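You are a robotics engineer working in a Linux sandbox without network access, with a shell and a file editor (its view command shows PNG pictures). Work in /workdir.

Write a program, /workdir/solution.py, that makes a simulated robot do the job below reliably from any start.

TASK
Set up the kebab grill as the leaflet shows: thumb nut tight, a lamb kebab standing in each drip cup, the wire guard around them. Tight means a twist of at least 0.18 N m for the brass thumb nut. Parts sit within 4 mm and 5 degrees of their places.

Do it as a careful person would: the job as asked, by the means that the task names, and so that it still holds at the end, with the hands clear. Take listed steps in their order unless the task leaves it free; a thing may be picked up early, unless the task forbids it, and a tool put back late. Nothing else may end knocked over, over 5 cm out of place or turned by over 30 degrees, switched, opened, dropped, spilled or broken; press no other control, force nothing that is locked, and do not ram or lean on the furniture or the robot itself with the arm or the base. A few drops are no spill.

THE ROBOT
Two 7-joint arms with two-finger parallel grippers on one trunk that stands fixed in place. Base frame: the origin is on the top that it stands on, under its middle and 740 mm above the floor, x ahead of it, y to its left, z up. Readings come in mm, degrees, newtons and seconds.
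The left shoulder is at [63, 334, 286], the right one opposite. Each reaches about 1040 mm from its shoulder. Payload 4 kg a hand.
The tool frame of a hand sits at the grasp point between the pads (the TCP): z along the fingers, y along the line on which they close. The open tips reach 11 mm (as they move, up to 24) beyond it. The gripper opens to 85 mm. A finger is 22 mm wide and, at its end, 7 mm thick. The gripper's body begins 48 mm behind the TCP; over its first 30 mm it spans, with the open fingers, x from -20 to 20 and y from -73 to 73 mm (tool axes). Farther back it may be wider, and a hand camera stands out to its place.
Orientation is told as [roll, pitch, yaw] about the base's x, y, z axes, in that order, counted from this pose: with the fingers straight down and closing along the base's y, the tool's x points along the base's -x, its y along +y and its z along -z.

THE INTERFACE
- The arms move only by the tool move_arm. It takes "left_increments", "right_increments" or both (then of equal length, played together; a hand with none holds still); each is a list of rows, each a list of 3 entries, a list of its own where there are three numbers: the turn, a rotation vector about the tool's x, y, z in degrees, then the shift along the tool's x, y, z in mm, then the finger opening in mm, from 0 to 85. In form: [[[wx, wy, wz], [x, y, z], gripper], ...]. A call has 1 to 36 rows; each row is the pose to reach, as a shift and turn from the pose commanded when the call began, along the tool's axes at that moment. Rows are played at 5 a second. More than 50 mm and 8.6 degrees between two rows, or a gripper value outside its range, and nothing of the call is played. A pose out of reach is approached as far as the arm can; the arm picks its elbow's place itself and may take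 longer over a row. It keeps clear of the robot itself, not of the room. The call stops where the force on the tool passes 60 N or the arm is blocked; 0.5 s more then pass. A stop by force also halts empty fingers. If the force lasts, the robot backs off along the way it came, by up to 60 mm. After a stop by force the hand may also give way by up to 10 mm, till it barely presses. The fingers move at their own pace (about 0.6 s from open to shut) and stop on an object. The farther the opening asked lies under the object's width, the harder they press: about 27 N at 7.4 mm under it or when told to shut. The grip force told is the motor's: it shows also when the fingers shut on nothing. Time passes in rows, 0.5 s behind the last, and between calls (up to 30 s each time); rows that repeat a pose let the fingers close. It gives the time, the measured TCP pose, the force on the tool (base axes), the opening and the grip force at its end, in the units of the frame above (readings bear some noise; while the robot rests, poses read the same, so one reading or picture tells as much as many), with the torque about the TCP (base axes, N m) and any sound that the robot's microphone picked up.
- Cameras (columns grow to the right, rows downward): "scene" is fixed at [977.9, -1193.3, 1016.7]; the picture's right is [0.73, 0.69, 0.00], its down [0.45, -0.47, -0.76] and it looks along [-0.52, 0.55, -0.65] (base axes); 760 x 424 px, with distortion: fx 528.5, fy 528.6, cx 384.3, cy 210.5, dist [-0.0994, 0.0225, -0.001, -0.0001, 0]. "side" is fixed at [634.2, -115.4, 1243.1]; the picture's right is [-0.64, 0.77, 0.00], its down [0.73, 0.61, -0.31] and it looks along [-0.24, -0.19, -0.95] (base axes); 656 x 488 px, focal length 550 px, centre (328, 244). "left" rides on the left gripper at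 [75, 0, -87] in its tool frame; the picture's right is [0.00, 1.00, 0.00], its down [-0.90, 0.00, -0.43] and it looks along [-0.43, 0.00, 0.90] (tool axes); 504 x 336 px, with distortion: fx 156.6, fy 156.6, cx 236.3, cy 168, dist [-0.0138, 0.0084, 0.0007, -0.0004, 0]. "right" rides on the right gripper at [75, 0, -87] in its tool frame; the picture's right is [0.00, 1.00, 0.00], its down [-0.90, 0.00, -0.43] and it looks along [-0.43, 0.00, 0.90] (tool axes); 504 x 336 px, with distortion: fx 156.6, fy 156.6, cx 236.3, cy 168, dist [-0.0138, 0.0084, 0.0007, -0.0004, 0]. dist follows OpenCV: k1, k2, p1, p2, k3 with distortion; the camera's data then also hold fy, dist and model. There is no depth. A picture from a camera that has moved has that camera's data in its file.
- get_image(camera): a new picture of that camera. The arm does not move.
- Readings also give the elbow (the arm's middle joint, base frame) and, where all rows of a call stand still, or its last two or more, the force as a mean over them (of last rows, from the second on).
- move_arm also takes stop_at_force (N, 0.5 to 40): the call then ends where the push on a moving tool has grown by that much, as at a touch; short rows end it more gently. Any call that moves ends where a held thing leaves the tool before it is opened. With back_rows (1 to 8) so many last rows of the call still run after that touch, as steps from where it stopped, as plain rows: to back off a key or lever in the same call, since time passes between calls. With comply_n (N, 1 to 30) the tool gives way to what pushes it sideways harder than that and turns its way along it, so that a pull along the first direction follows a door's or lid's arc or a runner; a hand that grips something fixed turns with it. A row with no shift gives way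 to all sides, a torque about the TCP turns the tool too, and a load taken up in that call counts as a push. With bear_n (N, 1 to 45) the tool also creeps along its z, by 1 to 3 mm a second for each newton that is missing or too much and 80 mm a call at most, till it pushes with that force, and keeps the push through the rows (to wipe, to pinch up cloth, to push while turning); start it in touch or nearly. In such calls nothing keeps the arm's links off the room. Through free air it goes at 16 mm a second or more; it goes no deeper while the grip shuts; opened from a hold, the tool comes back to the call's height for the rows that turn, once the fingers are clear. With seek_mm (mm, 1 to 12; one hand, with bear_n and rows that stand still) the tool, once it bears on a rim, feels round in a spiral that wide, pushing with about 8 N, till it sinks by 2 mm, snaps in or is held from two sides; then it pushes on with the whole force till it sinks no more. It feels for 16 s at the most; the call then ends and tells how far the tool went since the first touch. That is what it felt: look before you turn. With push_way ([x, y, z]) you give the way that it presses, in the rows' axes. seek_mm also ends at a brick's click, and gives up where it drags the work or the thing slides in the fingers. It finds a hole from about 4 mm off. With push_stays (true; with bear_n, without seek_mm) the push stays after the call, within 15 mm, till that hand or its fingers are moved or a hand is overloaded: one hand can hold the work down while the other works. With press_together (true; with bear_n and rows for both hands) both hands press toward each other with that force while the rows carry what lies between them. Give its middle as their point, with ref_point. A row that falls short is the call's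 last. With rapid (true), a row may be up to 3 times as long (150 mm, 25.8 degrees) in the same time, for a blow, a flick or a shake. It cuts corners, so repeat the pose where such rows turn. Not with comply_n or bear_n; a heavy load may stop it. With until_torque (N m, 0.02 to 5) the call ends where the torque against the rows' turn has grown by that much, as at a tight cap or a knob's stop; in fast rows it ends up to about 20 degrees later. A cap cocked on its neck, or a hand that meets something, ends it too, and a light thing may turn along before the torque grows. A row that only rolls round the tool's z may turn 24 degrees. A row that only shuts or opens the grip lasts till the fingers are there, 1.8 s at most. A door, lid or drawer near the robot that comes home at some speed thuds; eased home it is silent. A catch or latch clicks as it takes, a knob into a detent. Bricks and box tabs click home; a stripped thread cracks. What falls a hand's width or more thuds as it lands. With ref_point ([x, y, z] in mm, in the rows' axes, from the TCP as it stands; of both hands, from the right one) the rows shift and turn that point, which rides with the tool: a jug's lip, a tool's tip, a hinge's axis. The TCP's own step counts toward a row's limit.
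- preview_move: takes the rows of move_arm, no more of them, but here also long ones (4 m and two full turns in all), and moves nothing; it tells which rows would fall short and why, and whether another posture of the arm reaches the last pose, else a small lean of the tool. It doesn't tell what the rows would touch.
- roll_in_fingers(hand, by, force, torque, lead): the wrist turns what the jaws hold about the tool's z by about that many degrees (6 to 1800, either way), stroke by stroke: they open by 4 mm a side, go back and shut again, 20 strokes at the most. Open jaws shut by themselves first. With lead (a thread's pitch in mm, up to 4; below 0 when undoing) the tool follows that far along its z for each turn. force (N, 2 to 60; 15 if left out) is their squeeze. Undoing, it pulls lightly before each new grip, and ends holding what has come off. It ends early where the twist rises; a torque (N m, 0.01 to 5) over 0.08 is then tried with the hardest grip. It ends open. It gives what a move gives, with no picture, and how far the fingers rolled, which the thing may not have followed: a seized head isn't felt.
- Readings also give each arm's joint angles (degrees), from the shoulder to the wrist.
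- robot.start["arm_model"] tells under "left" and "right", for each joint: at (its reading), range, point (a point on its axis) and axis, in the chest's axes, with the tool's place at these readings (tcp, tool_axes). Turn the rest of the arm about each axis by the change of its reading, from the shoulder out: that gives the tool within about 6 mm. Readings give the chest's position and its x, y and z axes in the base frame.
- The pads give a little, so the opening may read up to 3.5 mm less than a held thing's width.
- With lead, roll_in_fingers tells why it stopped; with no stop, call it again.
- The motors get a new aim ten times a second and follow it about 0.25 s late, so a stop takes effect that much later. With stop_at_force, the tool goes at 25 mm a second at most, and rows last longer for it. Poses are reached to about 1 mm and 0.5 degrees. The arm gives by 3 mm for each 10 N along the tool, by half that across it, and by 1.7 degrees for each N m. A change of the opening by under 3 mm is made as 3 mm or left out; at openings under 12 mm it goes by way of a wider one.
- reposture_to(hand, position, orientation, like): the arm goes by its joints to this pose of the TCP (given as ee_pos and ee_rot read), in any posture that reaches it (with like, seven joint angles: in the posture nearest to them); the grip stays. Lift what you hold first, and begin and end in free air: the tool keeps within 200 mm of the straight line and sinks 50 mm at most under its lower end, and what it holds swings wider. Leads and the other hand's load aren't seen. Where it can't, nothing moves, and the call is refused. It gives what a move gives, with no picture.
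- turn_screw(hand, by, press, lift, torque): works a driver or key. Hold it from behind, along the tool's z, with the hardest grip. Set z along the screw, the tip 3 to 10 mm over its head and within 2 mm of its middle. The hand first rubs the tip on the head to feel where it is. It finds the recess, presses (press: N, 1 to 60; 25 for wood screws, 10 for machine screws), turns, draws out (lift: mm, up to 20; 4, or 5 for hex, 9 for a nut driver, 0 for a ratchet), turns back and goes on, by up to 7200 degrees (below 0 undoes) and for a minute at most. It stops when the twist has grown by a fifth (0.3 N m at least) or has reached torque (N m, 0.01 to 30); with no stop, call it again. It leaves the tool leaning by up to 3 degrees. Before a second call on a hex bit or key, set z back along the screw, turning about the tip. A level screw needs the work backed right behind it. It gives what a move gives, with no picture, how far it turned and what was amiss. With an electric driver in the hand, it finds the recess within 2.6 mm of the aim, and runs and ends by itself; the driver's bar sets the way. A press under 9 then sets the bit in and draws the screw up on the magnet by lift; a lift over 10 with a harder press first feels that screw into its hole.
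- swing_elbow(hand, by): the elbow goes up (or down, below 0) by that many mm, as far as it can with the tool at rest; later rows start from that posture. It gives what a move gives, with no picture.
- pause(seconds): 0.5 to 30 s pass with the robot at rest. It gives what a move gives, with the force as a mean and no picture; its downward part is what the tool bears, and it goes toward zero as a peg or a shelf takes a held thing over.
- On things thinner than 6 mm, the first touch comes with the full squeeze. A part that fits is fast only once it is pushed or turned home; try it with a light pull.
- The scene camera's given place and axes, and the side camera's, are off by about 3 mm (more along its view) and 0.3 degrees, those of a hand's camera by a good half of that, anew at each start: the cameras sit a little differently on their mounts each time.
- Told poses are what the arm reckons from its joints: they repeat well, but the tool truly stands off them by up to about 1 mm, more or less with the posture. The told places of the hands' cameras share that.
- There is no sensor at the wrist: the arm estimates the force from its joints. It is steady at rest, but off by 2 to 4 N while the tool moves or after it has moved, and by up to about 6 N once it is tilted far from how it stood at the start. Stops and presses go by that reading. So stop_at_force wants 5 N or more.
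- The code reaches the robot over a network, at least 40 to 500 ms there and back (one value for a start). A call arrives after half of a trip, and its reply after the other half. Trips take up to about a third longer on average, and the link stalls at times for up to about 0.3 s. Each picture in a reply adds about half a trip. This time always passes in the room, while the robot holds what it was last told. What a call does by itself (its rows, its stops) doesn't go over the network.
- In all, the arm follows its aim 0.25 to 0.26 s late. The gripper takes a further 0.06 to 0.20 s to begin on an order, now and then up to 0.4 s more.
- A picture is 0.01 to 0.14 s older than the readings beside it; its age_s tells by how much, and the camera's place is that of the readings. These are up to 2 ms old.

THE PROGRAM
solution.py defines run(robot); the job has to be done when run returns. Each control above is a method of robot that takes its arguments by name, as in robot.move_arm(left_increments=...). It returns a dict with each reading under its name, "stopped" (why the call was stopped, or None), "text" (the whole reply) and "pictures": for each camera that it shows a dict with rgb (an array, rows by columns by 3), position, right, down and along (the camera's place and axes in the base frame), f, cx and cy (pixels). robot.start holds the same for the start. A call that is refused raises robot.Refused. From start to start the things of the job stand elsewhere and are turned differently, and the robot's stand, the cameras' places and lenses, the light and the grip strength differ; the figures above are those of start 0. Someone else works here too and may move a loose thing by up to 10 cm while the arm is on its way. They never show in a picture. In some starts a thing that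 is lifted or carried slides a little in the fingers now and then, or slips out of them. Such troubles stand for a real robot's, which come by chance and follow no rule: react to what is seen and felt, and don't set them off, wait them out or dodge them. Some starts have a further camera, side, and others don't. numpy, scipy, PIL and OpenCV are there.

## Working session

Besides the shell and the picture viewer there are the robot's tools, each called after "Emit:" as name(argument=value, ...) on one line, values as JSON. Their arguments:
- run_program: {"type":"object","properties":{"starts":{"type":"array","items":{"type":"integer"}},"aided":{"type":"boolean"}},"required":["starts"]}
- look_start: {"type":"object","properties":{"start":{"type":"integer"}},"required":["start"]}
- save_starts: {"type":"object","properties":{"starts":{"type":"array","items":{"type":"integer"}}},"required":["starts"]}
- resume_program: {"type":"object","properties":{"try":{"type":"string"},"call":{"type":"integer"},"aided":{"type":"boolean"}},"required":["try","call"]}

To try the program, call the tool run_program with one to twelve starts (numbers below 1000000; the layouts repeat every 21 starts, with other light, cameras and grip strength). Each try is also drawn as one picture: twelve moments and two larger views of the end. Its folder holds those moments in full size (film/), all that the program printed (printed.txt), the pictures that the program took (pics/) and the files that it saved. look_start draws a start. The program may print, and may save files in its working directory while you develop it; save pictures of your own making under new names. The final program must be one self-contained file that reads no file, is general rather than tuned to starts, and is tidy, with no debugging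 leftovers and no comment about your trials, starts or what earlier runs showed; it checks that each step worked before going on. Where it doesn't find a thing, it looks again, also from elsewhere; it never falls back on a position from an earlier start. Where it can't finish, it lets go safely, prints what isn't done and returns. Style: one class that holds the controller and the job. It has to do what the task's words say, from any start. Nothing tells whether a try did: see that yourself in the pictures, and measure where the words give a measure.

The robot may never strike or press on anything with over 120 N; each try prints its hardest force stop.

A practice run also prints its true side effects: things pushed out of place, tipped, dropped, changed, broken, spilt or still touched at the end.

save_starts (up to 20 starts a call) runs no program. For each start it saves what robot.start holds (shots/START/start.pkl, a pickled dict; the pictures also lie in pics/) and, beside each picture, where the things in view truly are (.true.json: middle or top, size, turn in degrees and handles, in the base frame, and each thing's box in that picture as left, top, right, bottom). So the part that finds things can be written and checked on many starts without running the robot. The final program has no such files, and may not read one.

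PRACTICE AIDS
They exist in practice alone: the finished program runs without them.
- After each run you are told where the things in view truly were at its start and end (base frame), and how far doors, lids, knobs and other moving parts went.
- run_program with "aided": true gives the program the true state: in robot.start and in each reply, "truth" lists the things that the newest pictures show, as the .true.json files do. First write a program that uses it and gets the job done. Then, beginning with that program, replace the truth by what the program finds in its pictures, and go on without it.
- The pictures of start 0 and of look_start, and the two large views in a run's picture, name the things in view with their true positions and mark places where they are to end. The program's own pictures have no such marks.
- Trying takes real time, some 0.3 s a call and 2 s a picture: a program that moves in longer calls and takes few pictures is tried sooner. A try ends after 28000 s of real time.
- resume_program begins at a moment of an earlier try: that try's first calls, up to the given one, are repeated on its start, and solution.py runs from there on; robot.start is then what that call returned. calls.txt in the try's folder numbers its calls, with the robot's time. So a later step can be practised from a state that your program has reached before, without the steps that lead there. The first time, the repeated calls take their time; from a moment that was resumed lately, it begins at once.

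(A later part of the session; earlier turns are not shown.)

View /workdir/tmp/a.png

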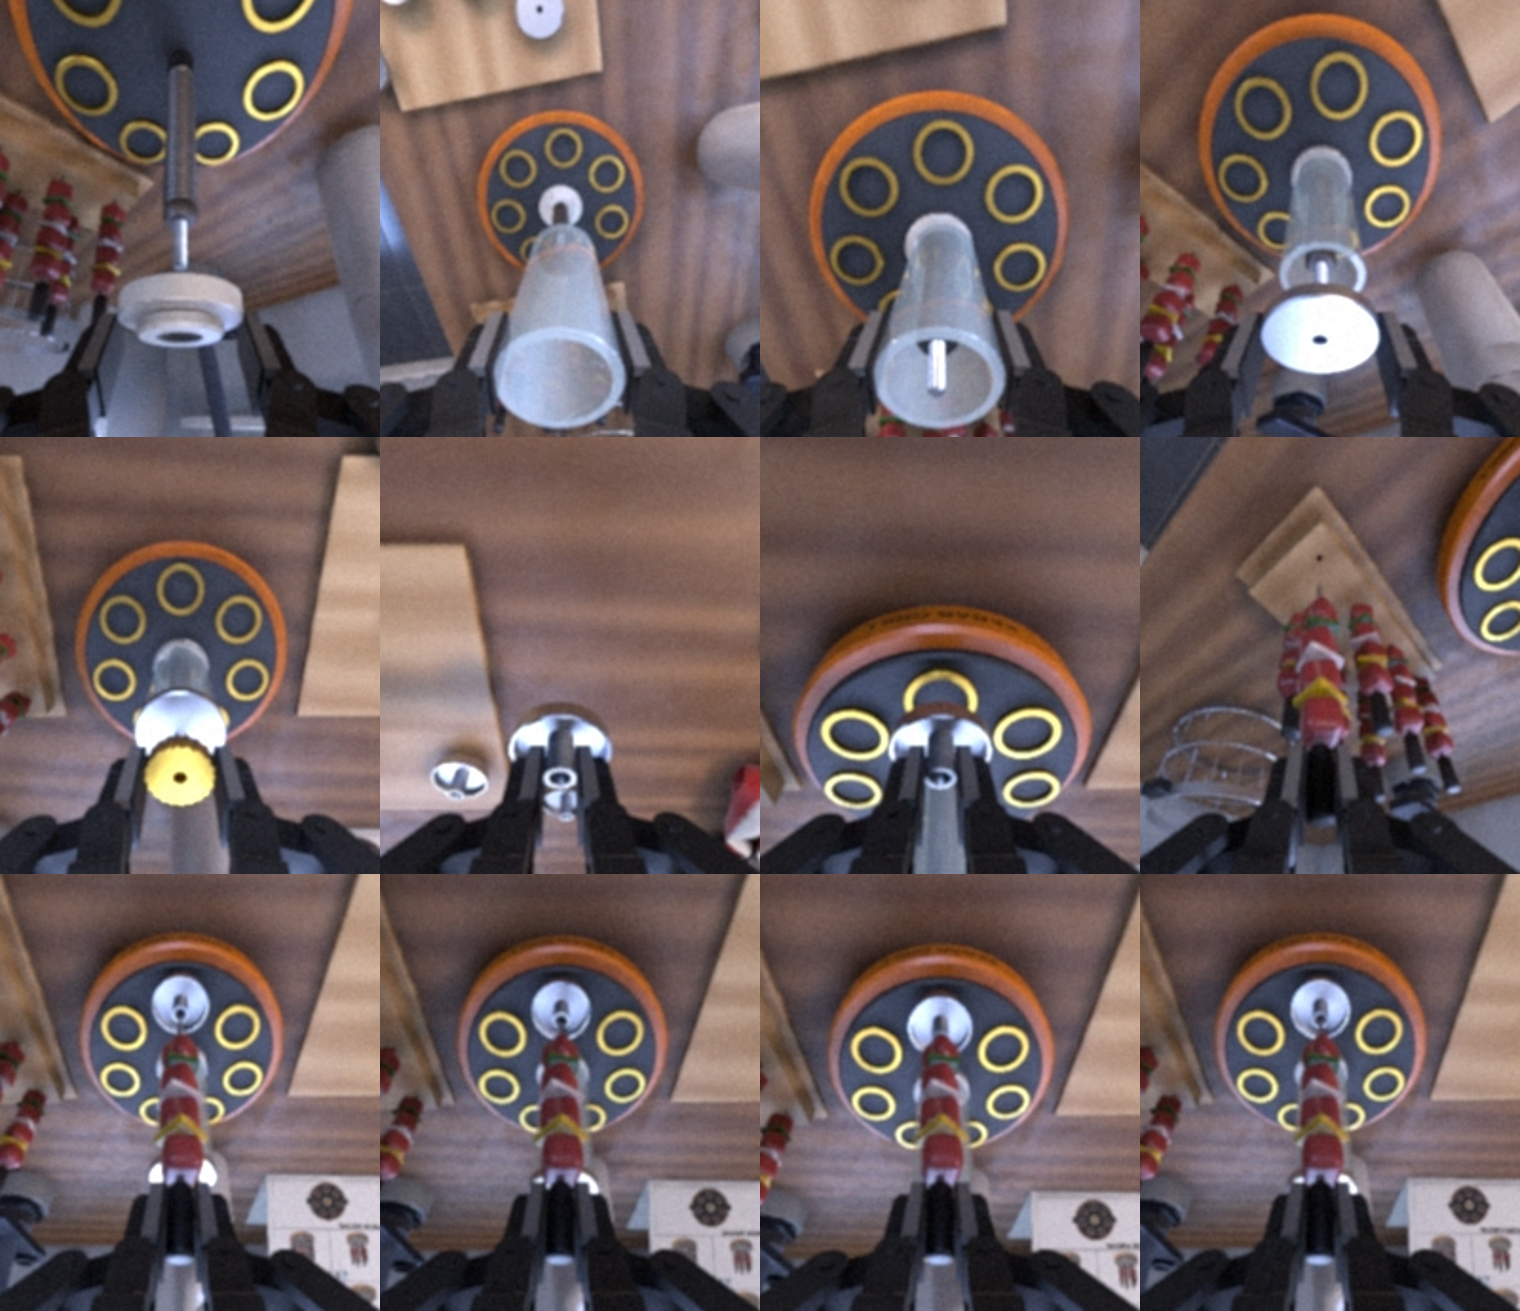

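```bash
cd /workdir && ls && ls dev dev/src tmp runs && wc -l dev/src/* && cat dev/build.py && cat dev/src/0_head.py dev/src/1_motion.py
```

```text
dev
pics
runs
shots
solution.py
start0
tmp
dev:
__pycache__
aid.py
build.py
grill.py
lib0.py
src

dev/src:
0_head.py
1_motion.py
2_plan.py
3_vision.py
4_find.py
5_parts.py

runs:
002_start1
003_start1
004_start1
005_start13
006_start13
007_start7
008_start1
008_start14
008_start15
008_start7
009_start1
010_start1
011_start1
012_start1
013_start1
014_start1
015_start1
016_start1
017_start1
018_start1
019_start0
019_start12
020_start12
021_start11
021_start13
021_start16
021_start2
021_start3
021_start4
021_start5
021_start6
021_start8
021_start9

tmp:
a.png
b.png
c.png
data.py
geo.py
mont.py
mounts.pkl
scenes0.png
scenes12.png
scenes18.png
scenes6.png
t1.py
t10.py
t11.py
t12.py
t13.py
t14.py
t15.py
t16.py
t17.py
t18.py
t19.py
t2.py
t20.py
t21.py
t22.py
t3.py
t4.py
t5.py
t6.py
t7.py
t8.py
t9.py
v.py
   67 dev/src/0_head.py
  324 dev/src/1_motion.py
  103 dev/src/2_plan.py
  114 dev/src/3_vision.py
   80 dev/src/4_find.py
  247 dev/src/5_parts.py
  935 total
import glob,sys
s=''.join(open(f).read() for f in sorted(glob.glob('/workdir/dev/src/*.py')))
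open('/workdir/dev/grill.py','w').write(s)
"""Set up the kebab grill as its leaflet shows.

Lengths are in mm and angles in degrees. Poses are 4x4 frames in the robot's base frame. A part's
frame has its origin in the middle of its foot and z along its axis.
"""
from types import SimpleNamespace as Item

import cv2
import numpy as np
from scipy import ndimage, optimize
from scipy.spatial.transform import Rotation

HANDS = ('left', 'right')
UP = np.array([0., 0., 1.])

# The robot.
UPPER_ARM, FOREARM, WRIST = 420.8, 314.4, 309.4
PAD_HALF, FINGER_LINK = 11., 57.15
CAMERA = np.array([75., 0., -87.])
HAND_BOXES = [((62, 98), (-24, 24), (-118, -83)), ((38, 62), (-15, 15), (-120, -105)),
              ((-56, -31), (-22, 22), (-125, -82)), ((55, 85), (-45, 45), (-190, -145))]
HAND_DRUMS = [(38, -100), (38, -120), (46, -142), (46, -175), (46, -210), (46, -250), (50, -300)]
STAND = [(0., 0., 50., -1., 130.), (-60., 0., 40., -1., 130.), (-105., 0., 40., -1., 1500.)]

# The grill.
BASE_RADIUS, PLATE_Z, STUD_Z = 107., 48., 204.
SEATS, SEAT_CIRCLE, SEAT_RADIUS, SEAT_Z = 7, 68., 18., 54.
BOARD_HALF, BOARD_Z = np.array([124., 148.]), 10.

# Each kind of part as a stack of cylinders (radius, from, to).
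SHAPES = {
    'ring': [(26., 0., 10.), (17., 10., 17.)],
    'tube': [(23., 0., 130.)],
    'cap': [(17.5, 0., 6.), (25., 6., 14.)],
    'nut': [(7.5, 0., 4.), (14.5, 4., 16.)],
    'cup': [(15., 0., 8.), (24., 8., 20.), (7., 20., 34.)],
    'kebab': [(2.25, 0., 36.), (13.5, 36., 141.), (6.3, 141., 180.)],
    'guard': [(100., 0., 148.)],
}
# What shows of each in a picture: rims (radius, height, weight; a weight under 0 marks a lower rim,
# of which the near half shows), a dark hole (height, radius in it, radius on its wall, weight) and
# straight sides (radius, from, to, weight).
MARKS = {
    'ring': Item(rims=[(26.2, 10., .4), (26.2, 0., -.1), (8.8, 17.3, .25), (17., 17.3, .1)], hole=(17., 6., 13., .2),
                 sides=None),
    'tube': Item(rims=[(23., 130., .35), (18.3, 130., .2), (23., 0., -.15)], hole=None, sides=(23., 5., 125., .5)),
    'cap': Item(rims=[(25.2, 13.5, .55), (25.2, 6., -.1), (3., 14., .15)], hole=(14., 1., 7., .25), sides=None),
    'nut': Item(rims=[(14.5, 16., .55), (14.5, 4., -.1), (3., 16., .15)], hole=(16., 1., 7., .25), sides=None),
    'cup': Item(rims=[(23.7, 20.5, .6), (4., 33.7, .3)], hole=(33.7, 2., 5.7, .15), sides=None),
    'kebab': Item(rims=[(6., 180., .4)], hole=None, sides=(6.2, 146., 177., .6)),
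    'guard': Item(rims=[(97.5, 148., .5), (97.5, 77., .25), (97.5, 16.5, .25)], hole=None, sides=None),
}
# How each is gripped: height of the pads' lowest corner over the foot, length of the contact above
# it, finger gap before the grip, width in the grip, and how high it starts over its place.
GRIPS = {
    'ring': Item(low=2.5, length=8., gap=68., width=50., drop=175.),
    'tube': Item(low=98., length=30., gap=68., width=46., drop=168.),
    'cap': Item(low=3.5, length=14., gap=68., width=50., drop=45.),
    'nut': Item(low=4.5, length=12., gap=50., width=29., drop=35.),
    'cup': Item(low=22., length=12., gap=32., width=13., drop=45.),
    'kebab': Item(low=148., length=32., gap=34., width=12.5, drop=45.),
}


class KebabGrill:
    """The controller of the two arms and the job that they do."""

    # ---------------------------------------------------------------- frames

    @staticmethod
    def frame(position=(0., 0., 0.), axes=np.eye(3)):
        position, axes = np.asarray(position, float), np.asarray(axes, float)
        out = np.zeros(np.broadcast_shapes(position.shape[:-1], axes.shape[:-2]) + (4, 4))
        out[..., :3, :3], out[..., :3, 3], out[..., 3, 3] = axes, position, 1.
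        return out

    @staticmethod
    def shifted(pose, by):
        by = np.asarray(by, float)
        out = pose + np.zeros(by.shape[:-1] + (4, 4))
        out[..., :3, 3] += by
        return out

    @staticmethod
    def turn(vector):
        vector = np.asarray(vector, float)
        matrices = Rotation.from_rotvec(vector.reshape(-1, 3), degrees=True).as_matrix()
        return matrices.reshape(vector.shape[:-1] + (3, 3))

    @classmethod
    def spin(cls, angle):
        return cls.turn(np.multiply.outer(angle, UP))

    @staticmethod
    def swing(start, end):
        """The shortest turn from one direction to another, as a rotation vector."""
        normal = np.cross(start, end)
        size = np.linalg.norm(normal, axis=-1, keepdims=True)
        angle = np.degrees(np.arctan2(size, np.sum(start * end, -1, keepdims=True)))
        return np.where(size > 1e-9, normal / np.maximum(size, 1e-9), [1., 0., 0.]) * angle

    @staticmethod
    def flat(angle):
        angle = np.radians(angle)
        return np.stack([np.cos(angle), np.sin(angle), np.zeros_like(angle)], -1)

    @staticmethod
    def bearing(vector):
        return np.degrees(np.arctan2(vector[..., 1], vector[..., 0]))

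    @staticmethod
    def wrap(angle, period=360.):
        return (angle + period / 2) % period - period / 2

    @staticmethod
    def apply(pose, points):
        return points @ np.swapaxes(pose[..., :3, :3], -1, -2) + pose[..., None, :3, 3]

    @classmethod
    def facing(cls, heading, tilt=0.):
        """Tool axes with the camera toward `heading`; the wrist leans that way by `tilt`."""
        lean = cls.turn(np.multiply.outer(tilt, [0., -1., 0.]))
        return cls.spin(heading) @ np.diag([1., -1., -1.]) @ lean

    @classmethod
    def line(cls, start, end, step=45., turn=8.):
        """Poses on the straight way to `end`, without `start`."""
        shift = end[:3, 3] - start[:3, 3]
        vector = Rotation.from_matrix(start[:3, :3].T @ end[:3, :3]).as_rotvec(degrees=True)
        count = int(np.ceil(max(np.linalg.norm(shift) / step, np.linalg.norm(vector) / turn, 1.)))
        share = np.arange(1, count + 1)[:, None] / count
        return cls.frame(start[:3, 3] + share * shift, start[:3, :3] @ cls.turn(share * vector))

    # ---------------------------------------------------------------- the arms

    def pose(self, hand):
        axes = Rotation.from_euler('xyz', self.now[hand + '_ee_rot'], degrees=True).as_matrix()
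        return self.frame(self.now[hand + '_ee_pos'], axes @ np.diag([-1., 1., -1.]))

    def posture(self, hand, poses):
        """The elbow-up posture of tool poses, with `slack`, its least distance to a joint limit."""
        x, z = poses[..., :3, 0], poses[..., :3, 2]
        wrist = poses[..., :3, 3] - WRIST * z - self.shoulder[hand]
        span, radius = np.linalg.norm(wrist, axis=-1), np.hypot(wrist[..., 0], wrist[..., 1])
        azimuth = self.bearing(wrist)
        out = self.flat(azimuth)
        cosine = (span ** 2 + UPPER_ARM ** 2 - FOREARM ** 2) / (2 * span * UPPER_ARM)
        rise = np.arctan2(wrist[..., 2], radius) + np.arccos(np.clip(cosine, -1, 1))
        elbow = UPPER_ARM * (np.cos(rise)[..., None] * out + np.sin(rise)[..., None] * UP)
        fore = (wrist - elbow) / np.linalg.norm(wrist - elbow, axis=-1, keepdims=True)
        normal, side = np.cross(fore, z), np.cross(UP, out)
        across = np.cross(z, normal)

        def angle(start, end, about):
            return np.degrees(np.arctan2(np.sum(np.cross(start, end) * about, -1), np.sum(start * end, -1)))

        bend = np.degrees(np.arccos(np.clip(np.sum(fore * z, -1), -1, 1)))
        twist, roll = angle(side, normal, fore), angle(across, x, z)
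        slack = np.min([(span - 250) / 3, (724 - span) / 2, (radius - 110) / 3, bend - 14, 113 - bend,
                        115 - abs(twist), (150 - abs(roll)) / 2, (135 - abs(azimuth)) / 2], axis=0)
        mirror = np.sign(self.shoulder[hand][1])
        fold = np.degrees(rise - np.arctan2(fore[..., 2], np.sum(fore * out, -1)))
        joints = [-mirror * azimuth, 90 - np.degrees(rise), 0., fold, mirror * twist, bend, mirror * roll]
        return Item(slack=slack, roll=roll, joints=joints,
                    elbow=elbow + self.shoulder[hand], wrist=wrist + self.shoulder[hand])

    @staticmethod
    def tip_reach(opening):
        """How far the finger tips stand beyond the TCP."""
        return np.sqrt(FINGER_LINK ** 2 - (opening / 2 - 6.) ** 2) - 33.2

    @classmethod
    def finger_boxes(cls, opening):
        """The fingers and their knuckles as boxes (x, y and z ranges) in the tool frame."""
        tip, half, wide = cls.tip_reach(opening), opening / 2, 61 + 12 * np.sqrt(opening / 85)
        finger = np.array([[(-11, 11), (half, half + 6.5), (tip - 7, tip)],
                           [(-11, 11), (half, half + 13.5), (tip - 42, tip - 7)],
                           [(-14, 14), (half + 3, half + 31), (tip - 62, tip - 46)]])
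        return [*finger, *(finger * [[1], [-1], [1]]), np.array([(-20, 20), (-wide, wide), (-90, -48)])]

    @staticmethod
    def box_points(box, step):
        grid = np.stack(np.meshgrid(*[np.linspace(a, b, int(np.ceil(abs(b - a) / step)) + 1) for a, b in box],
                                    indexing='ij'), -1)
        inner = np.zeros(grid.shape[:3], bool)
        inner[1:-1, 1:-1, 1:-1] = True
        return grid[~inner]

    @classmethod
    def hand_points(cls, *openings):
        """Points on the outside of the gripper, its camera and the wrist, in the tool frame."""
        boxes = [box for opening in openings for box in cls.finger_boxes(opening)[:-1]]
        boxes += [cls.finger_boxes(max(openings))[-1], *HAND_BOXES]
        drums = [radius * cls.flat(np.arange(0, 360, 22.5)) + z * UP for radius, z in HAND_DRUMS]
        return np.vstack([cls.box_points(box, 15.) for box in boxes] + drums)

    @classmethod
    def part_points(cls, kind):
        """Points on the outside of a part, in its own frame."""
        rings = []
        for radius, low, high in SHAPES[kind]:
            around = radius * cls.flat(np.linspace(0, 360, int(max(4, radius / 3)) + 2, endpoint=False))
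            rings += [around + z * UP for z in np.linspace(low, high, int((high - low) / 40) + 2)]
        return np.vstack(rings)

    def body_points(self, hand):
        """The hand as it is now, with what it holds."""
        points, load = self.hand_points(self.gap[hand]), self.load[hand]
        if load is None:
            return points
        return np.vstack([points, self.apply(load.hold, self.part_points(load.kind))])

    @staticmethod
    def distance(points, posts):
        """For each group of points, the least distance to upright cylinders (x, y, radius, from, to)."""
        low, high = points.min(axis=(0, 1)), points.max(axis=(0, 1))
        least = np.full(len(points), 60., np.float32)
        x, y, z = np.moveaxis(points.astype(np.float32), -1, 0).copy()
        for px, py, radius, bottom, top in np.asarray(posts, np.float32):
            reach = radius + 60
            if low[0] - reach < px < high[0] + reach and low[1] - reach < py < high[1] + reach and low[2] < top + 60:
                side = np.sqrt((x - px) ** 2 + (y - py) ** 2) - radius
                least = np.minimum(least, np.maximum(side, np.maximum(z - top, bottom - z)).min(axis=1))
        return least

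    def fence(self, points):
        """How far points keep inside the work area; the room behind and beside it is unknown."""
        back, right, left = self.area
        x, y, z = np.moveaxis(points, -1, 0)
        over = np.minimum(60 + .45 * z, 180)
        low = np.minimum(x - back, np.minimum(y - right, left - y)) + over
        high = np.minimum(x - min(back - 180, -150), np.minimum(y - min(right - 180, -450), max(left + 180, 450) - y))
        return np.maximum(low, np.minimum(high, z - 320)).min(axis=-1)

    def clearance(self, hand, poses, points, posts):
        """How far the given tool points and the forearm stay from the posts and the fence, for each pose."""
        arm = self.posture(hand, poses)
        fore = arm.wrist[:, None] + np.linspace(0, 1, 5)[:, None] * (arm.elbow - arm.wrist)[:, None]
        thick = np.array(posts) + [0, 0, 48, -48, 48]
        own = np.hypot(*(thick[:, :2] - self.shoulder[hand][:2]).T) < 1
        points = self.apply(poses, points)
        return np.min([self.distance(points, posts), self.distance(fore, thick[~own]),
                       self.fence(points), self.fence(fore) - 45], axis=0)

    def rest_pose(self, hand):
        """Where a hand waits: high, and well to its own side of the grill."""
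        side = np.sign(self.shoulder[hand][1])
        aside = (self.grill[1] - self.shoulder[hand][1]) * side + 500 if self.grill is not None else 0.
        azimuth = side * np.clip(np.degrees(np.arcsin(np.clip(aside / 400, -1, 1))), -20, 70)
        return self.frame(self.shoulder[hand] * [1, 1, 0] + 400 * self.flat(azimuth) + 410 * UP, self.facing(azimuth))

    def robot_posts(self, hand, moving=False):
        """The robot's stand and the other arm as posts; the other arm at rest, unless `hand` is moving now."""
        other = HANDS[hand == 'left']
        pose = self.aim[other] if moving else self.rest_pose(other)
        arm = self.posture(other, pose)
        joints = [self.shoulder[other], arm.elbow, arm.wrist, pose[:3, 3] - 60 * pose[:3, 2]]
        posts = [(*self.shoulder[side][:2], 62., -1., 350.) for side in HANDS] + STAND
        for start, end, radius in zip(joints, joints[1:], (70., 70., 100.)):
            posts += [(x, y, radius, z - 70, z + 70) for x, y, z in np.linspace(start, end, 5)]
        return posts

    def polar(self, hand, pose):
        """A tool pose as azimuth, radius and height about the arm's column, two leans and a spin."""
        offset = pose[:3, 3] - self.shoulder[hand]
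        azimuth = self.bearing(offset)
        axes = self.spin(-azimuth) @ pose[:3, :3]
        lean = self.swing(-UP, axes[:, 2])
        roll = self.posture(hand, pose).roll
        spin = self.wrap(self.bearing(self.turn(-lean) @ axes[:, 0]) + roll) - roll
        return np.array([azimuth, np.hypot(*offset[:2]), pose[2, 3], lean[0], lean[1], spin])

    def sweep(self, hand, knots):
        """Tool poses, one a row, through knots given as by `polar`."""
        pieces = []
        for start, end in zip(knots, knots[1:]):
            change = end - start
            length = np.linalg.norm([np.radians(change[0]) * max(start[1], end[1]), change[1], change[2]])
            angle = abs(change[0] + change[5]) + np.hypot(*change[3:5]) + abs(change[0]) * np.sin(
                np.radians(max(np.hypot(*start[3:5]), np.hypot(*end[3:5]))))
            count = int(np.ceil(max(length / 44, angle / 8.2) - 1e-3))
            pieces.append(start + np.arange(1, count + 1)[:, None] / max(count, 1) * change)
        way = np.vstack(pieces + [knots[-1]])
        position = self.shoulder[hand] * [1, 1, 0] + way[:, 1:2] * self.flat(way[:, 0]) + way[:, 2:3] * UP
        lean = self.turn(np.c_[way[:, 3:5], np.zeros(len(way))])
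        return self.frame(position, self.spin(way[:, 0]) @ lean @ self.facing(way[:, 5]))

    def route(self, hand, goal, skip=None):
        """The shortest of a family of ways to `goal` that keeps within reach and clear of everything."""
        start = self.aim[hand]
        first, last = self.polar(hand, start), self.polar(hand, goal)
        points, posts = self.body_points(hand), self.posts(hand, skip, moving=True)
        ends = np.array([start, goal])
        slack = min(0., self.posture(hand, ends).slack.min() - 3)
        room = np.minimum(self.clearance(hand, ends, points, posts) - 2, 22.)

        def raised(knot, height, radius=None):
            knot = knot.copy()
            knot[2] = max(knot[2], height)
            if radius:
                knot[1], knot[3:5] = radius, 0.
            return knot

        ways = []
        for height in (0., 160., 240., 290., 350., 420., 480.):
            for rise in (1., .5, 0.):
                for sink in (1., .5, 0.):
                    up = raised(first, first[2] + rise * (height - first[2]))
                    down = raised(last, last[2] + sink * (height - last[2]))
                    middles = [[], [raised((first + last) / 2, height)]]
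                    for radius in (380., 500.):
                        middles += [[raised((first + last) / 2, height, radius)],
                                    [raised(first, height, radius), raised(last, height, radius)]]
                    ways += [np.array([first, up, *middle, down, last]) for middle in middles]
        weights = np.array([7., 1., 1., 5., 5., 3.])
        ways = {tuple(np.round(way, 1).ravel()): way for way in ways}.values()
        for knots in sorted(ways, key=lambda way: np.linalg.norm(np.diff(way, axis=0) * weights, axis=1).sum()):
            poses = self.sweep(hand, knots)
            if self.posture(hand, poses).slack.min() < slack:
                continue
            away = np.linalg.norm(poses[:, None, :3, 3] - ends[:, :3, 3], axis=-1)
            needed = np.minimum((room + np.maximum(away - 150, 0) / 5).min(axis=1), 22.)
            low = self.apply(poses, points)[..., 2].min(axis=1)
            if low.min() >= min(low[0], low[-1], 40.) - 1 and np.all(self.clearance(hand, poses, points, posts) >= needed):
                return poses
        return None

    def play(self, hand, poses, **options):
        """Send tool poses as rows. Returns why the arm stopped, or None."""
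        for first in range(0, len(poses), 20):
            rows = poses[first:first + 20]
            steps = np.linalg.inv(self.aim[hand]) @ rows
            turns = Rotation.from_matrix(steps[:, :3, :3]).as_rotvec(degrees=True)
            increments = [[turn.tolist(), step[:3, 3].tolist(), float(self.opening[hand])]
                          for turn, step in zip(turns, steps)]
            self.now = self.robot.move_arm(**{hand + '_increments': increments}, **options)
            reached = self.pose(hand)
            followed = np.linalg.norm(reached[:3, 3] - rows[-1, :3, 3]) < 4 and not self.now['stopped']
            self.aim[hand] = rows[-1] if followed else reached
            if self.now['stopped']:
                return self.now['stopped']
        return None

    def move(self, hand, goal, step=45., **options):
        return self.play(hand, self.line(self.aim[hand], goal, step), **options)

    def fingers(self, hand, opening):
        """Open or shut the fingers and return the gap between them."""
        self.opening[hand] = opening
        self.play(hand, np.array([self.aim[hand]] * 3))
        self.gap[hand] = float(np.clip(self.now[hand + '_opening'], 0, 85))
        return self.now[hand + '_opening']

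    def settle(self, hand, goal, within=.35, tries=3):
        """Trim the tool's measured pose toward `goal`."""
        for _ in range(tries):
            pose = self.pose(hand)
            error = goal[:3, 3] - pose[:3, 3]
            if np.hypot(*error[:2]) < within:
                return
            self.move(hand, self.shifted(self.aim[hand], error))

    def raise_elbow(self, hand):
        """The elbow wanders as the arm moves; bring it back on top."""
        top = self.posture(hand, self.aim[hand]).elbow
        if np.linalg.norm(top - self.now[hand + '_elbow']) > 80:
            self.now = self.robot.swing_elbow(hand=hand, by=float(top[2] - self.now[hand + '_elbow'][2] + 20))

    def rest(self, hand):
        goal = self.rest_pose(hand)
        if np.linalg.norm(self.aim[hand][:3, 3] - goal[:3, 3]) > 30:
            self.follow(hand, goal)

    def travel(self, hand, goal, skip=None):
        """Bring the other hand to rest and this one to `goal`."""
        self.rest(HANDS[hand == 'left'])
        self.busy = hand
        self.follow(hand, goal, skip)

    def follow(self, hand, goal, skip=None):
        poses = self.route(hand, goal, skip)
        if poses is None:
            raise RuntimeError(f'no clear way for the {hand} hand')
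        for piece in np.array_split(poses, -(-len(poses) // 16)):
            stopped = self.play(hand, piece)
            if stopped:
                raise RuntimeError(f'the {hand} hand was stopped on its way: {stopped}')
            self.raise_elbow(hand)
        if np.linalg.norm(self.pose(hand)[:3, 3] - goal[:3, 3]) > 8:
            raise RuntimeError(f'the {hand} hand did not get there')
```

```bash
cd /workdir && cat dev/src/2_plan.py dev/src/3_vision.py
```

```text
    # ---------------------------------------------------------------- planning grips

    def part_posts(self, part):
        foot, axis = part.pose[:3, 3], part.pose[:3, 2]
        lean = np.hypot(*axis[:2])
        posts = []
        for radius, low, high in SHAPES[part.kind]:
            count = int(lean * (high - low) / 10) + 1
            for along in low + (np.arange(count) + .5) * (high - low) / count:
                x, y, z = foot + along * axis
                half = (high - low) / count / 2
                posts.append((x, y, radius + half * lean / 2, -1., z + half * abs(axis[2]) + radius * lean))
        if part.kind == 'guard':
            posts += [(*(foot + side * 104 * part.pose[:3, 0])[:2], 19., -1., foot[2] + 148) for side in (-1, 1)]
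        return posts

    def posts(self, hand, skip=None, moving=False):
        """Everything that stands about, as upright cylinders (x, y, radius, from, to)."""
        posts = self.robot_posts(hand, moving) + self.fixtures
        if self.grill is not None:
            x, y = self.grill[:2]
            posts += [(x, y, BASE_RADIUS, -1., PLATE_Z - 6), (x, y, 8.5, -1., 178.), (x, y, 3., -1., STUD_Z)]
            posts += [(*seat[:2], 21., -1., SEAT_Z) for seat in self.seats(self.grill, self.front)]
        for part in self.parts:
            if part is not skip and not any(part is load for load in self.load.values()):
                posts += self.part_posts(part)
        return posts

    @classmethod
    def seats(cls, grill, front):
        return grill[..., None, :] + SEAT_CIRCLE * cls.flat(np.add.outer(front, np.arange(SEATS) * 360 / SEATS))

    def floor(self, points, grow=0.):
        """The height of the top, or of the board on it, under the given points."""
        if self.board is None:
            return np.zeros(points.shape[:-1])
        local = (points - self.board.middle) @ self.spin(self.board.yaw)
        return np.where(np.all(abs(local[..., :2]) < BOARD_HALF + grow, -1), BOARD_Z, 0.)

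    def grip_frame(self, kind, tilt, rise=0.):
        """The tool in a part's frame, the camera toward x, leaning by `tilt`."""
        grip, angle = GRIPS[kind], np.radians(max(abs(tilt), .01))
        middle, slope = (grip.length - rise) / 2, np.tan(angle)
        corner = -(max(-middle / slope, middle * slope - 2 * PAD_HALF / np.cos(angle)) + middle * slope) / 2
        tip = [np.copysign(1, tilt) * (corner - PAD_HALF * np.cos(angle)), 0., grip.low + rise + PAD_HALF * np.sin(angle)]
        axes = self.facing(0., tilt)
        return self.frame(tip - self.tip_reach(grip.width) * axes[:, 2], axes)

    def around(self, pose, local, step=10.):
        """A frame given in a round part's frame, turned to all sides about the part's axis."""
        return pose @ self.frame(axes=self.spin(np.arange(0., 360., step))) @ local

    def rate(self, hand, poses, lifts, points, posts):
        """How well the tool can come straight down to each pose; under 0 it can't."""
        way = self.shifted(poses[:, None], np.multiply.outer(lifts, UP))
        slack = self.posture(hand, way).slack.min(axis=1)
        score = np.where(slack < 0, slack - 50, slack)
        good = np.flatnonzero(slack >= 0)
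        if len(good):
            room = self.clearance(hand, way[good].reshape(-1, 4, 4), points, posts).reshape(len(good), -1).min(axis=1)
            low = self.apply(poses[good], points)
            room = np.where((low[..., 2] - self.floor(low, 3.)).min(axis=1) < 1., -5., room)
            score[good] = np.minimum(np.minimum(slack[good], 12.), room - 2) + .05 * (
                np.minimum(slack[good], 30.) + np.minimum(room, 30.)) * (room > 2)
        return score

    def grip_points(self, kind, gap=None):
        return self.hand_points(gap or GRIPS[kind].gap, GRIPS[kind].width)

    def best_pick(self, hand, part, local):
        poses = self.around(part.pose, local)
        score = self.rate(hand, poses, [0., 20., 45., 75.], self.grip_points(part.kind), self.posts(hand, part))
        return score.max(), poses[score.argmax()]

    def best_put(self, hand, part, local, goal):
        poses = self.around(goal, local)
        grip = GRIPS[part.kind]
        lifts = np.linspace(0., grip.drop, 4)
        posts = np.array(self.posts(hand, part))
        under = (np.hypot(*(posts[:, :2] - goal[:2, 3]).T) < 5) & (posts[:, 2] > 15)
        posts[under, 4] = np.minimum(posts[under, 4], goal[2, 3] - 12)
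        score = self.rate(hand, poses, lifts, self.grip_points(part.kind, grip.width + 12), posts)
        return score.max(), poses[score.argmax()]

    def plan(self, part, goal, tilts, hands=HANDS):
        """The best hand, grip and two tool poses that take `part` to `goal`, or None."""
        best = None
        for tilt in tilts:
            for hand in hands:
                for rise in (0., 2.5):
                    local = self.grip_frame(part.kind, tilt, rise)
                    cost = .08 * abs(tilt - tilts[0]) + rise
                    if best and best.score > 15 - cost:
                        continue
                    take, pick = self.best_pick(hand, part, local)
                    if take < 0:
                        continue
                    leave, put = self.best_put(hand, part, local, goal)
                    score = min(take, leave) + .1 * max(take, leave) - cost
                    if leave >= 0 and (best is None or score > best.score):
                        best = Item(score=score, hand=hand, tilt=tilt, local=local, pick=pick, put=put)
        return best

    # ---------------------------------------------------------------- pictures

    def view_of(self, picture, camera):
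        """A picture with its lens, its place and, for a hand's camera, the tool's pose."""
        axes = np.array([picture['right'], picture['down'], picture['along']], float).T
        left, _, right = np.linalg.svd(axes)
        view = Item(camera=camera, rgb=np.asarray(picture['rgb'], np.float32),
                    told=self.frame(picture['position'], left @ right),
                    focal=np.array([picture['f'], picture.get('fy', picture['f'])]),
                    centre=np.array([picture['cx'], picture['cy']]) - .5,
                    dist=np.array(picture.get('dist', [0.] * 5), float))
        view.pose = view.told @ self.mount.get(camera, np.eye(4))
        if camera in HANDS:
            view.tool, view.gap = self.pose(camera), self.now[camera + '_opening']
        return view

    @staticmethod
    def lens(view, local):
        """Pixels of points given in the camera's frame; those out of its field land far outside."""
        depth = np.maximum(local[..., 2], 1e-3)
        x, y = np.clip(local[..., 0] / depth, -2.5, 2.5), np.clip(local[..., 1] / depth, -2.5, 2.5)
        k1, k2, p1, p2, k3 = view.dist
        square = x * x + y * y
        scale = 1 + square * (k1 + square * (k2 + square * k3))
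        bent = np.stack([x * scale + 2 * p1 * x * y + p2 * (square + 2 * x * x),
                         y * scale + 2 * p2 * x * y + p1 * (square + 2 * y * y)], -1)
        field = 1.3 * np.sum((np.array(view.rgb.shape[1::-1]) / 2 / view.focal) ** 2)
        return np.where((square < field)[..., None], bent * view.focal + view.centre, -99.)

    @classmethod
    def project(cls, view, points):
        return cls.lens(view, (points - view.pose[:3, 3]) @ view.pose[:3, :3])

    @staticmethod
    def on_level(view, pixels, height):
        """Where the rays of the pixels meet a level plane."""
        matrix = np.diag([*view.focal, 1.])
        matrix[:2, 2] = view.centre
        plain = cv2.undistortPoints(np.asarray(pixels, float).reshape(-1, 1, 2), matrix, view.dist)[:, 0]
        rays = np.c_[plain, np.ones(len(plain))] @ view.pose[:3, :3].T
        return view.pose[:3, 3] + rays * (height - view.pose[2, 3]) / np.minimum(rays[:, 2:], -1e-3)

    @staticmethod
    def sample(image, pixels):
        """The image between its pixels; 0 outside."""
        spots = pixels.reshape(-1, 2).astype(np.float32)
        grid = np.zeros((-(-len(spots) // 512), 512, 2), np.float32)
        grid.reshape(-1, 2)[:len(spots)] = spots
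        values = cv2.remap(image, grid, None, cv2.INTER_LINEAR)
        return values.reshape((-1,) + image.shape[2:])[:len(spots)].reshape(pixels.shape[:-1] + image.shape[2:])

    @staticmethod
    def blur(image, sigma):
        return cv2.GaussianBlur(image, (0, 0), sigma)

    @staticmethod
    def climb(score, start, spread, rounds=14, count=120):
        """Maximise a function of many trial vectors at once by narrowing random trials."""
        chance = np.random.default_rng(0)
        middle, spread = np.array(start, float), np.diag(np.square(np.array(spread, float)))
        best, top = middle, -np.inf
        for _ in range(rounds):
            trials = chance.multivariate_normal(middle, spread, count, method='eigh')
            trials[0], trials[1] = middle, best
            values = score(trials)
            elite = trials[np.argsort(values)[-count // 8:]]
            best, top = elite[-1], values.max()
            spread = .3 * spread + .7 * (elite - middle).T @ (elite - middle) / len(elite)
            middle = elite.mean(axis=0)
        return best, top

    def snap(self, camera):
        return self.view_of(self.robot.get_image(camera=camera)['pictures'][camera], camera)

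    def in_sight(self, view):
        """1 for the pixels that the fingers don't cover, else 0."""
        if not hasattr(view, 'sight'):
            view.sight = np.ones(view.rgb.shape[:2], np.float32)
            if view.camera in HANDS:
                for box in self.finger_boxes(np.clip(view.gap, 0, 85)):
                    pixels = self.project(view, self.apply(view.tool, self.box_points(box, 4.)))
                    pixels = pixels[pixels[:, 0] > -99].round().astype(np.int32)
                    cv2.fillConvexPoly(view.sight, cv2.convexHull(pixels), 0.)
            view.sight = cv2.erode(view.sight, np.ones((3, 3)), borderValue=0)
        return view.sight

    def viewpoint(self, target, distance, hands=HANDS, heading=None, eye=None):
        """A hand and a pose from which its camera looks well down on `target`, or from near `eye`."""
        headings, tilts, rays = (grid.ravel() for grid in np.meshgrid(
            np.arange(0., 360., 15.), [-25., -10., 5., 20., 35.], [0., 12., 22.]))
        axes = self.facing(headings, tilts)
        ray = (axes @ np.c_[-np.sin(np.radians(rays)), 0 * rays, np.cos(np.radians(rays))][..., None])[..., 0]
        poses = self.frame(target - distance * ray - axes @ CAMERA, axes)
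        wanted = -UP if eye is None else (target - eye) / np.linalg.norm(target - eye)
        cost = .3 * np.degrees(np.arccos(np.clip(ray @ wanted, -1, 1))) + .1 * abs(rays - 12) + .03 * abs(tilts)
        if heading is not None:
            cost += .15 * abs(self.wrap(headings - heading, 180.))
        best = None
        for hand in hands:
            lifted = self.shifted(poses, -15 * UP)
            score = self.rate(hand, lifted, [0.], self.body_points(hand), self.posts(hand))
            roll = abs(self.posture(hand, poses).roll - self.posture(hand, self.aim[hand]).roll)
            merit = np.where(score > 0, score - cost - .015 * roll + 3 * (hand == self.busy), -np.inf)
            if merit.max() > (best.merit if best else -np.inf):
                best = Item(merit=merit.max(), hand=hand, pose=poses[merit.argmax()])
        return best

    def look(self, target, distance, **wishes):
        spot = self.viewpoint(target, distance, **wishes)
        if spot is None:
            return None
        self.travel(spot.hand, spot.pose)
        return self.snap(spot.hand)
```

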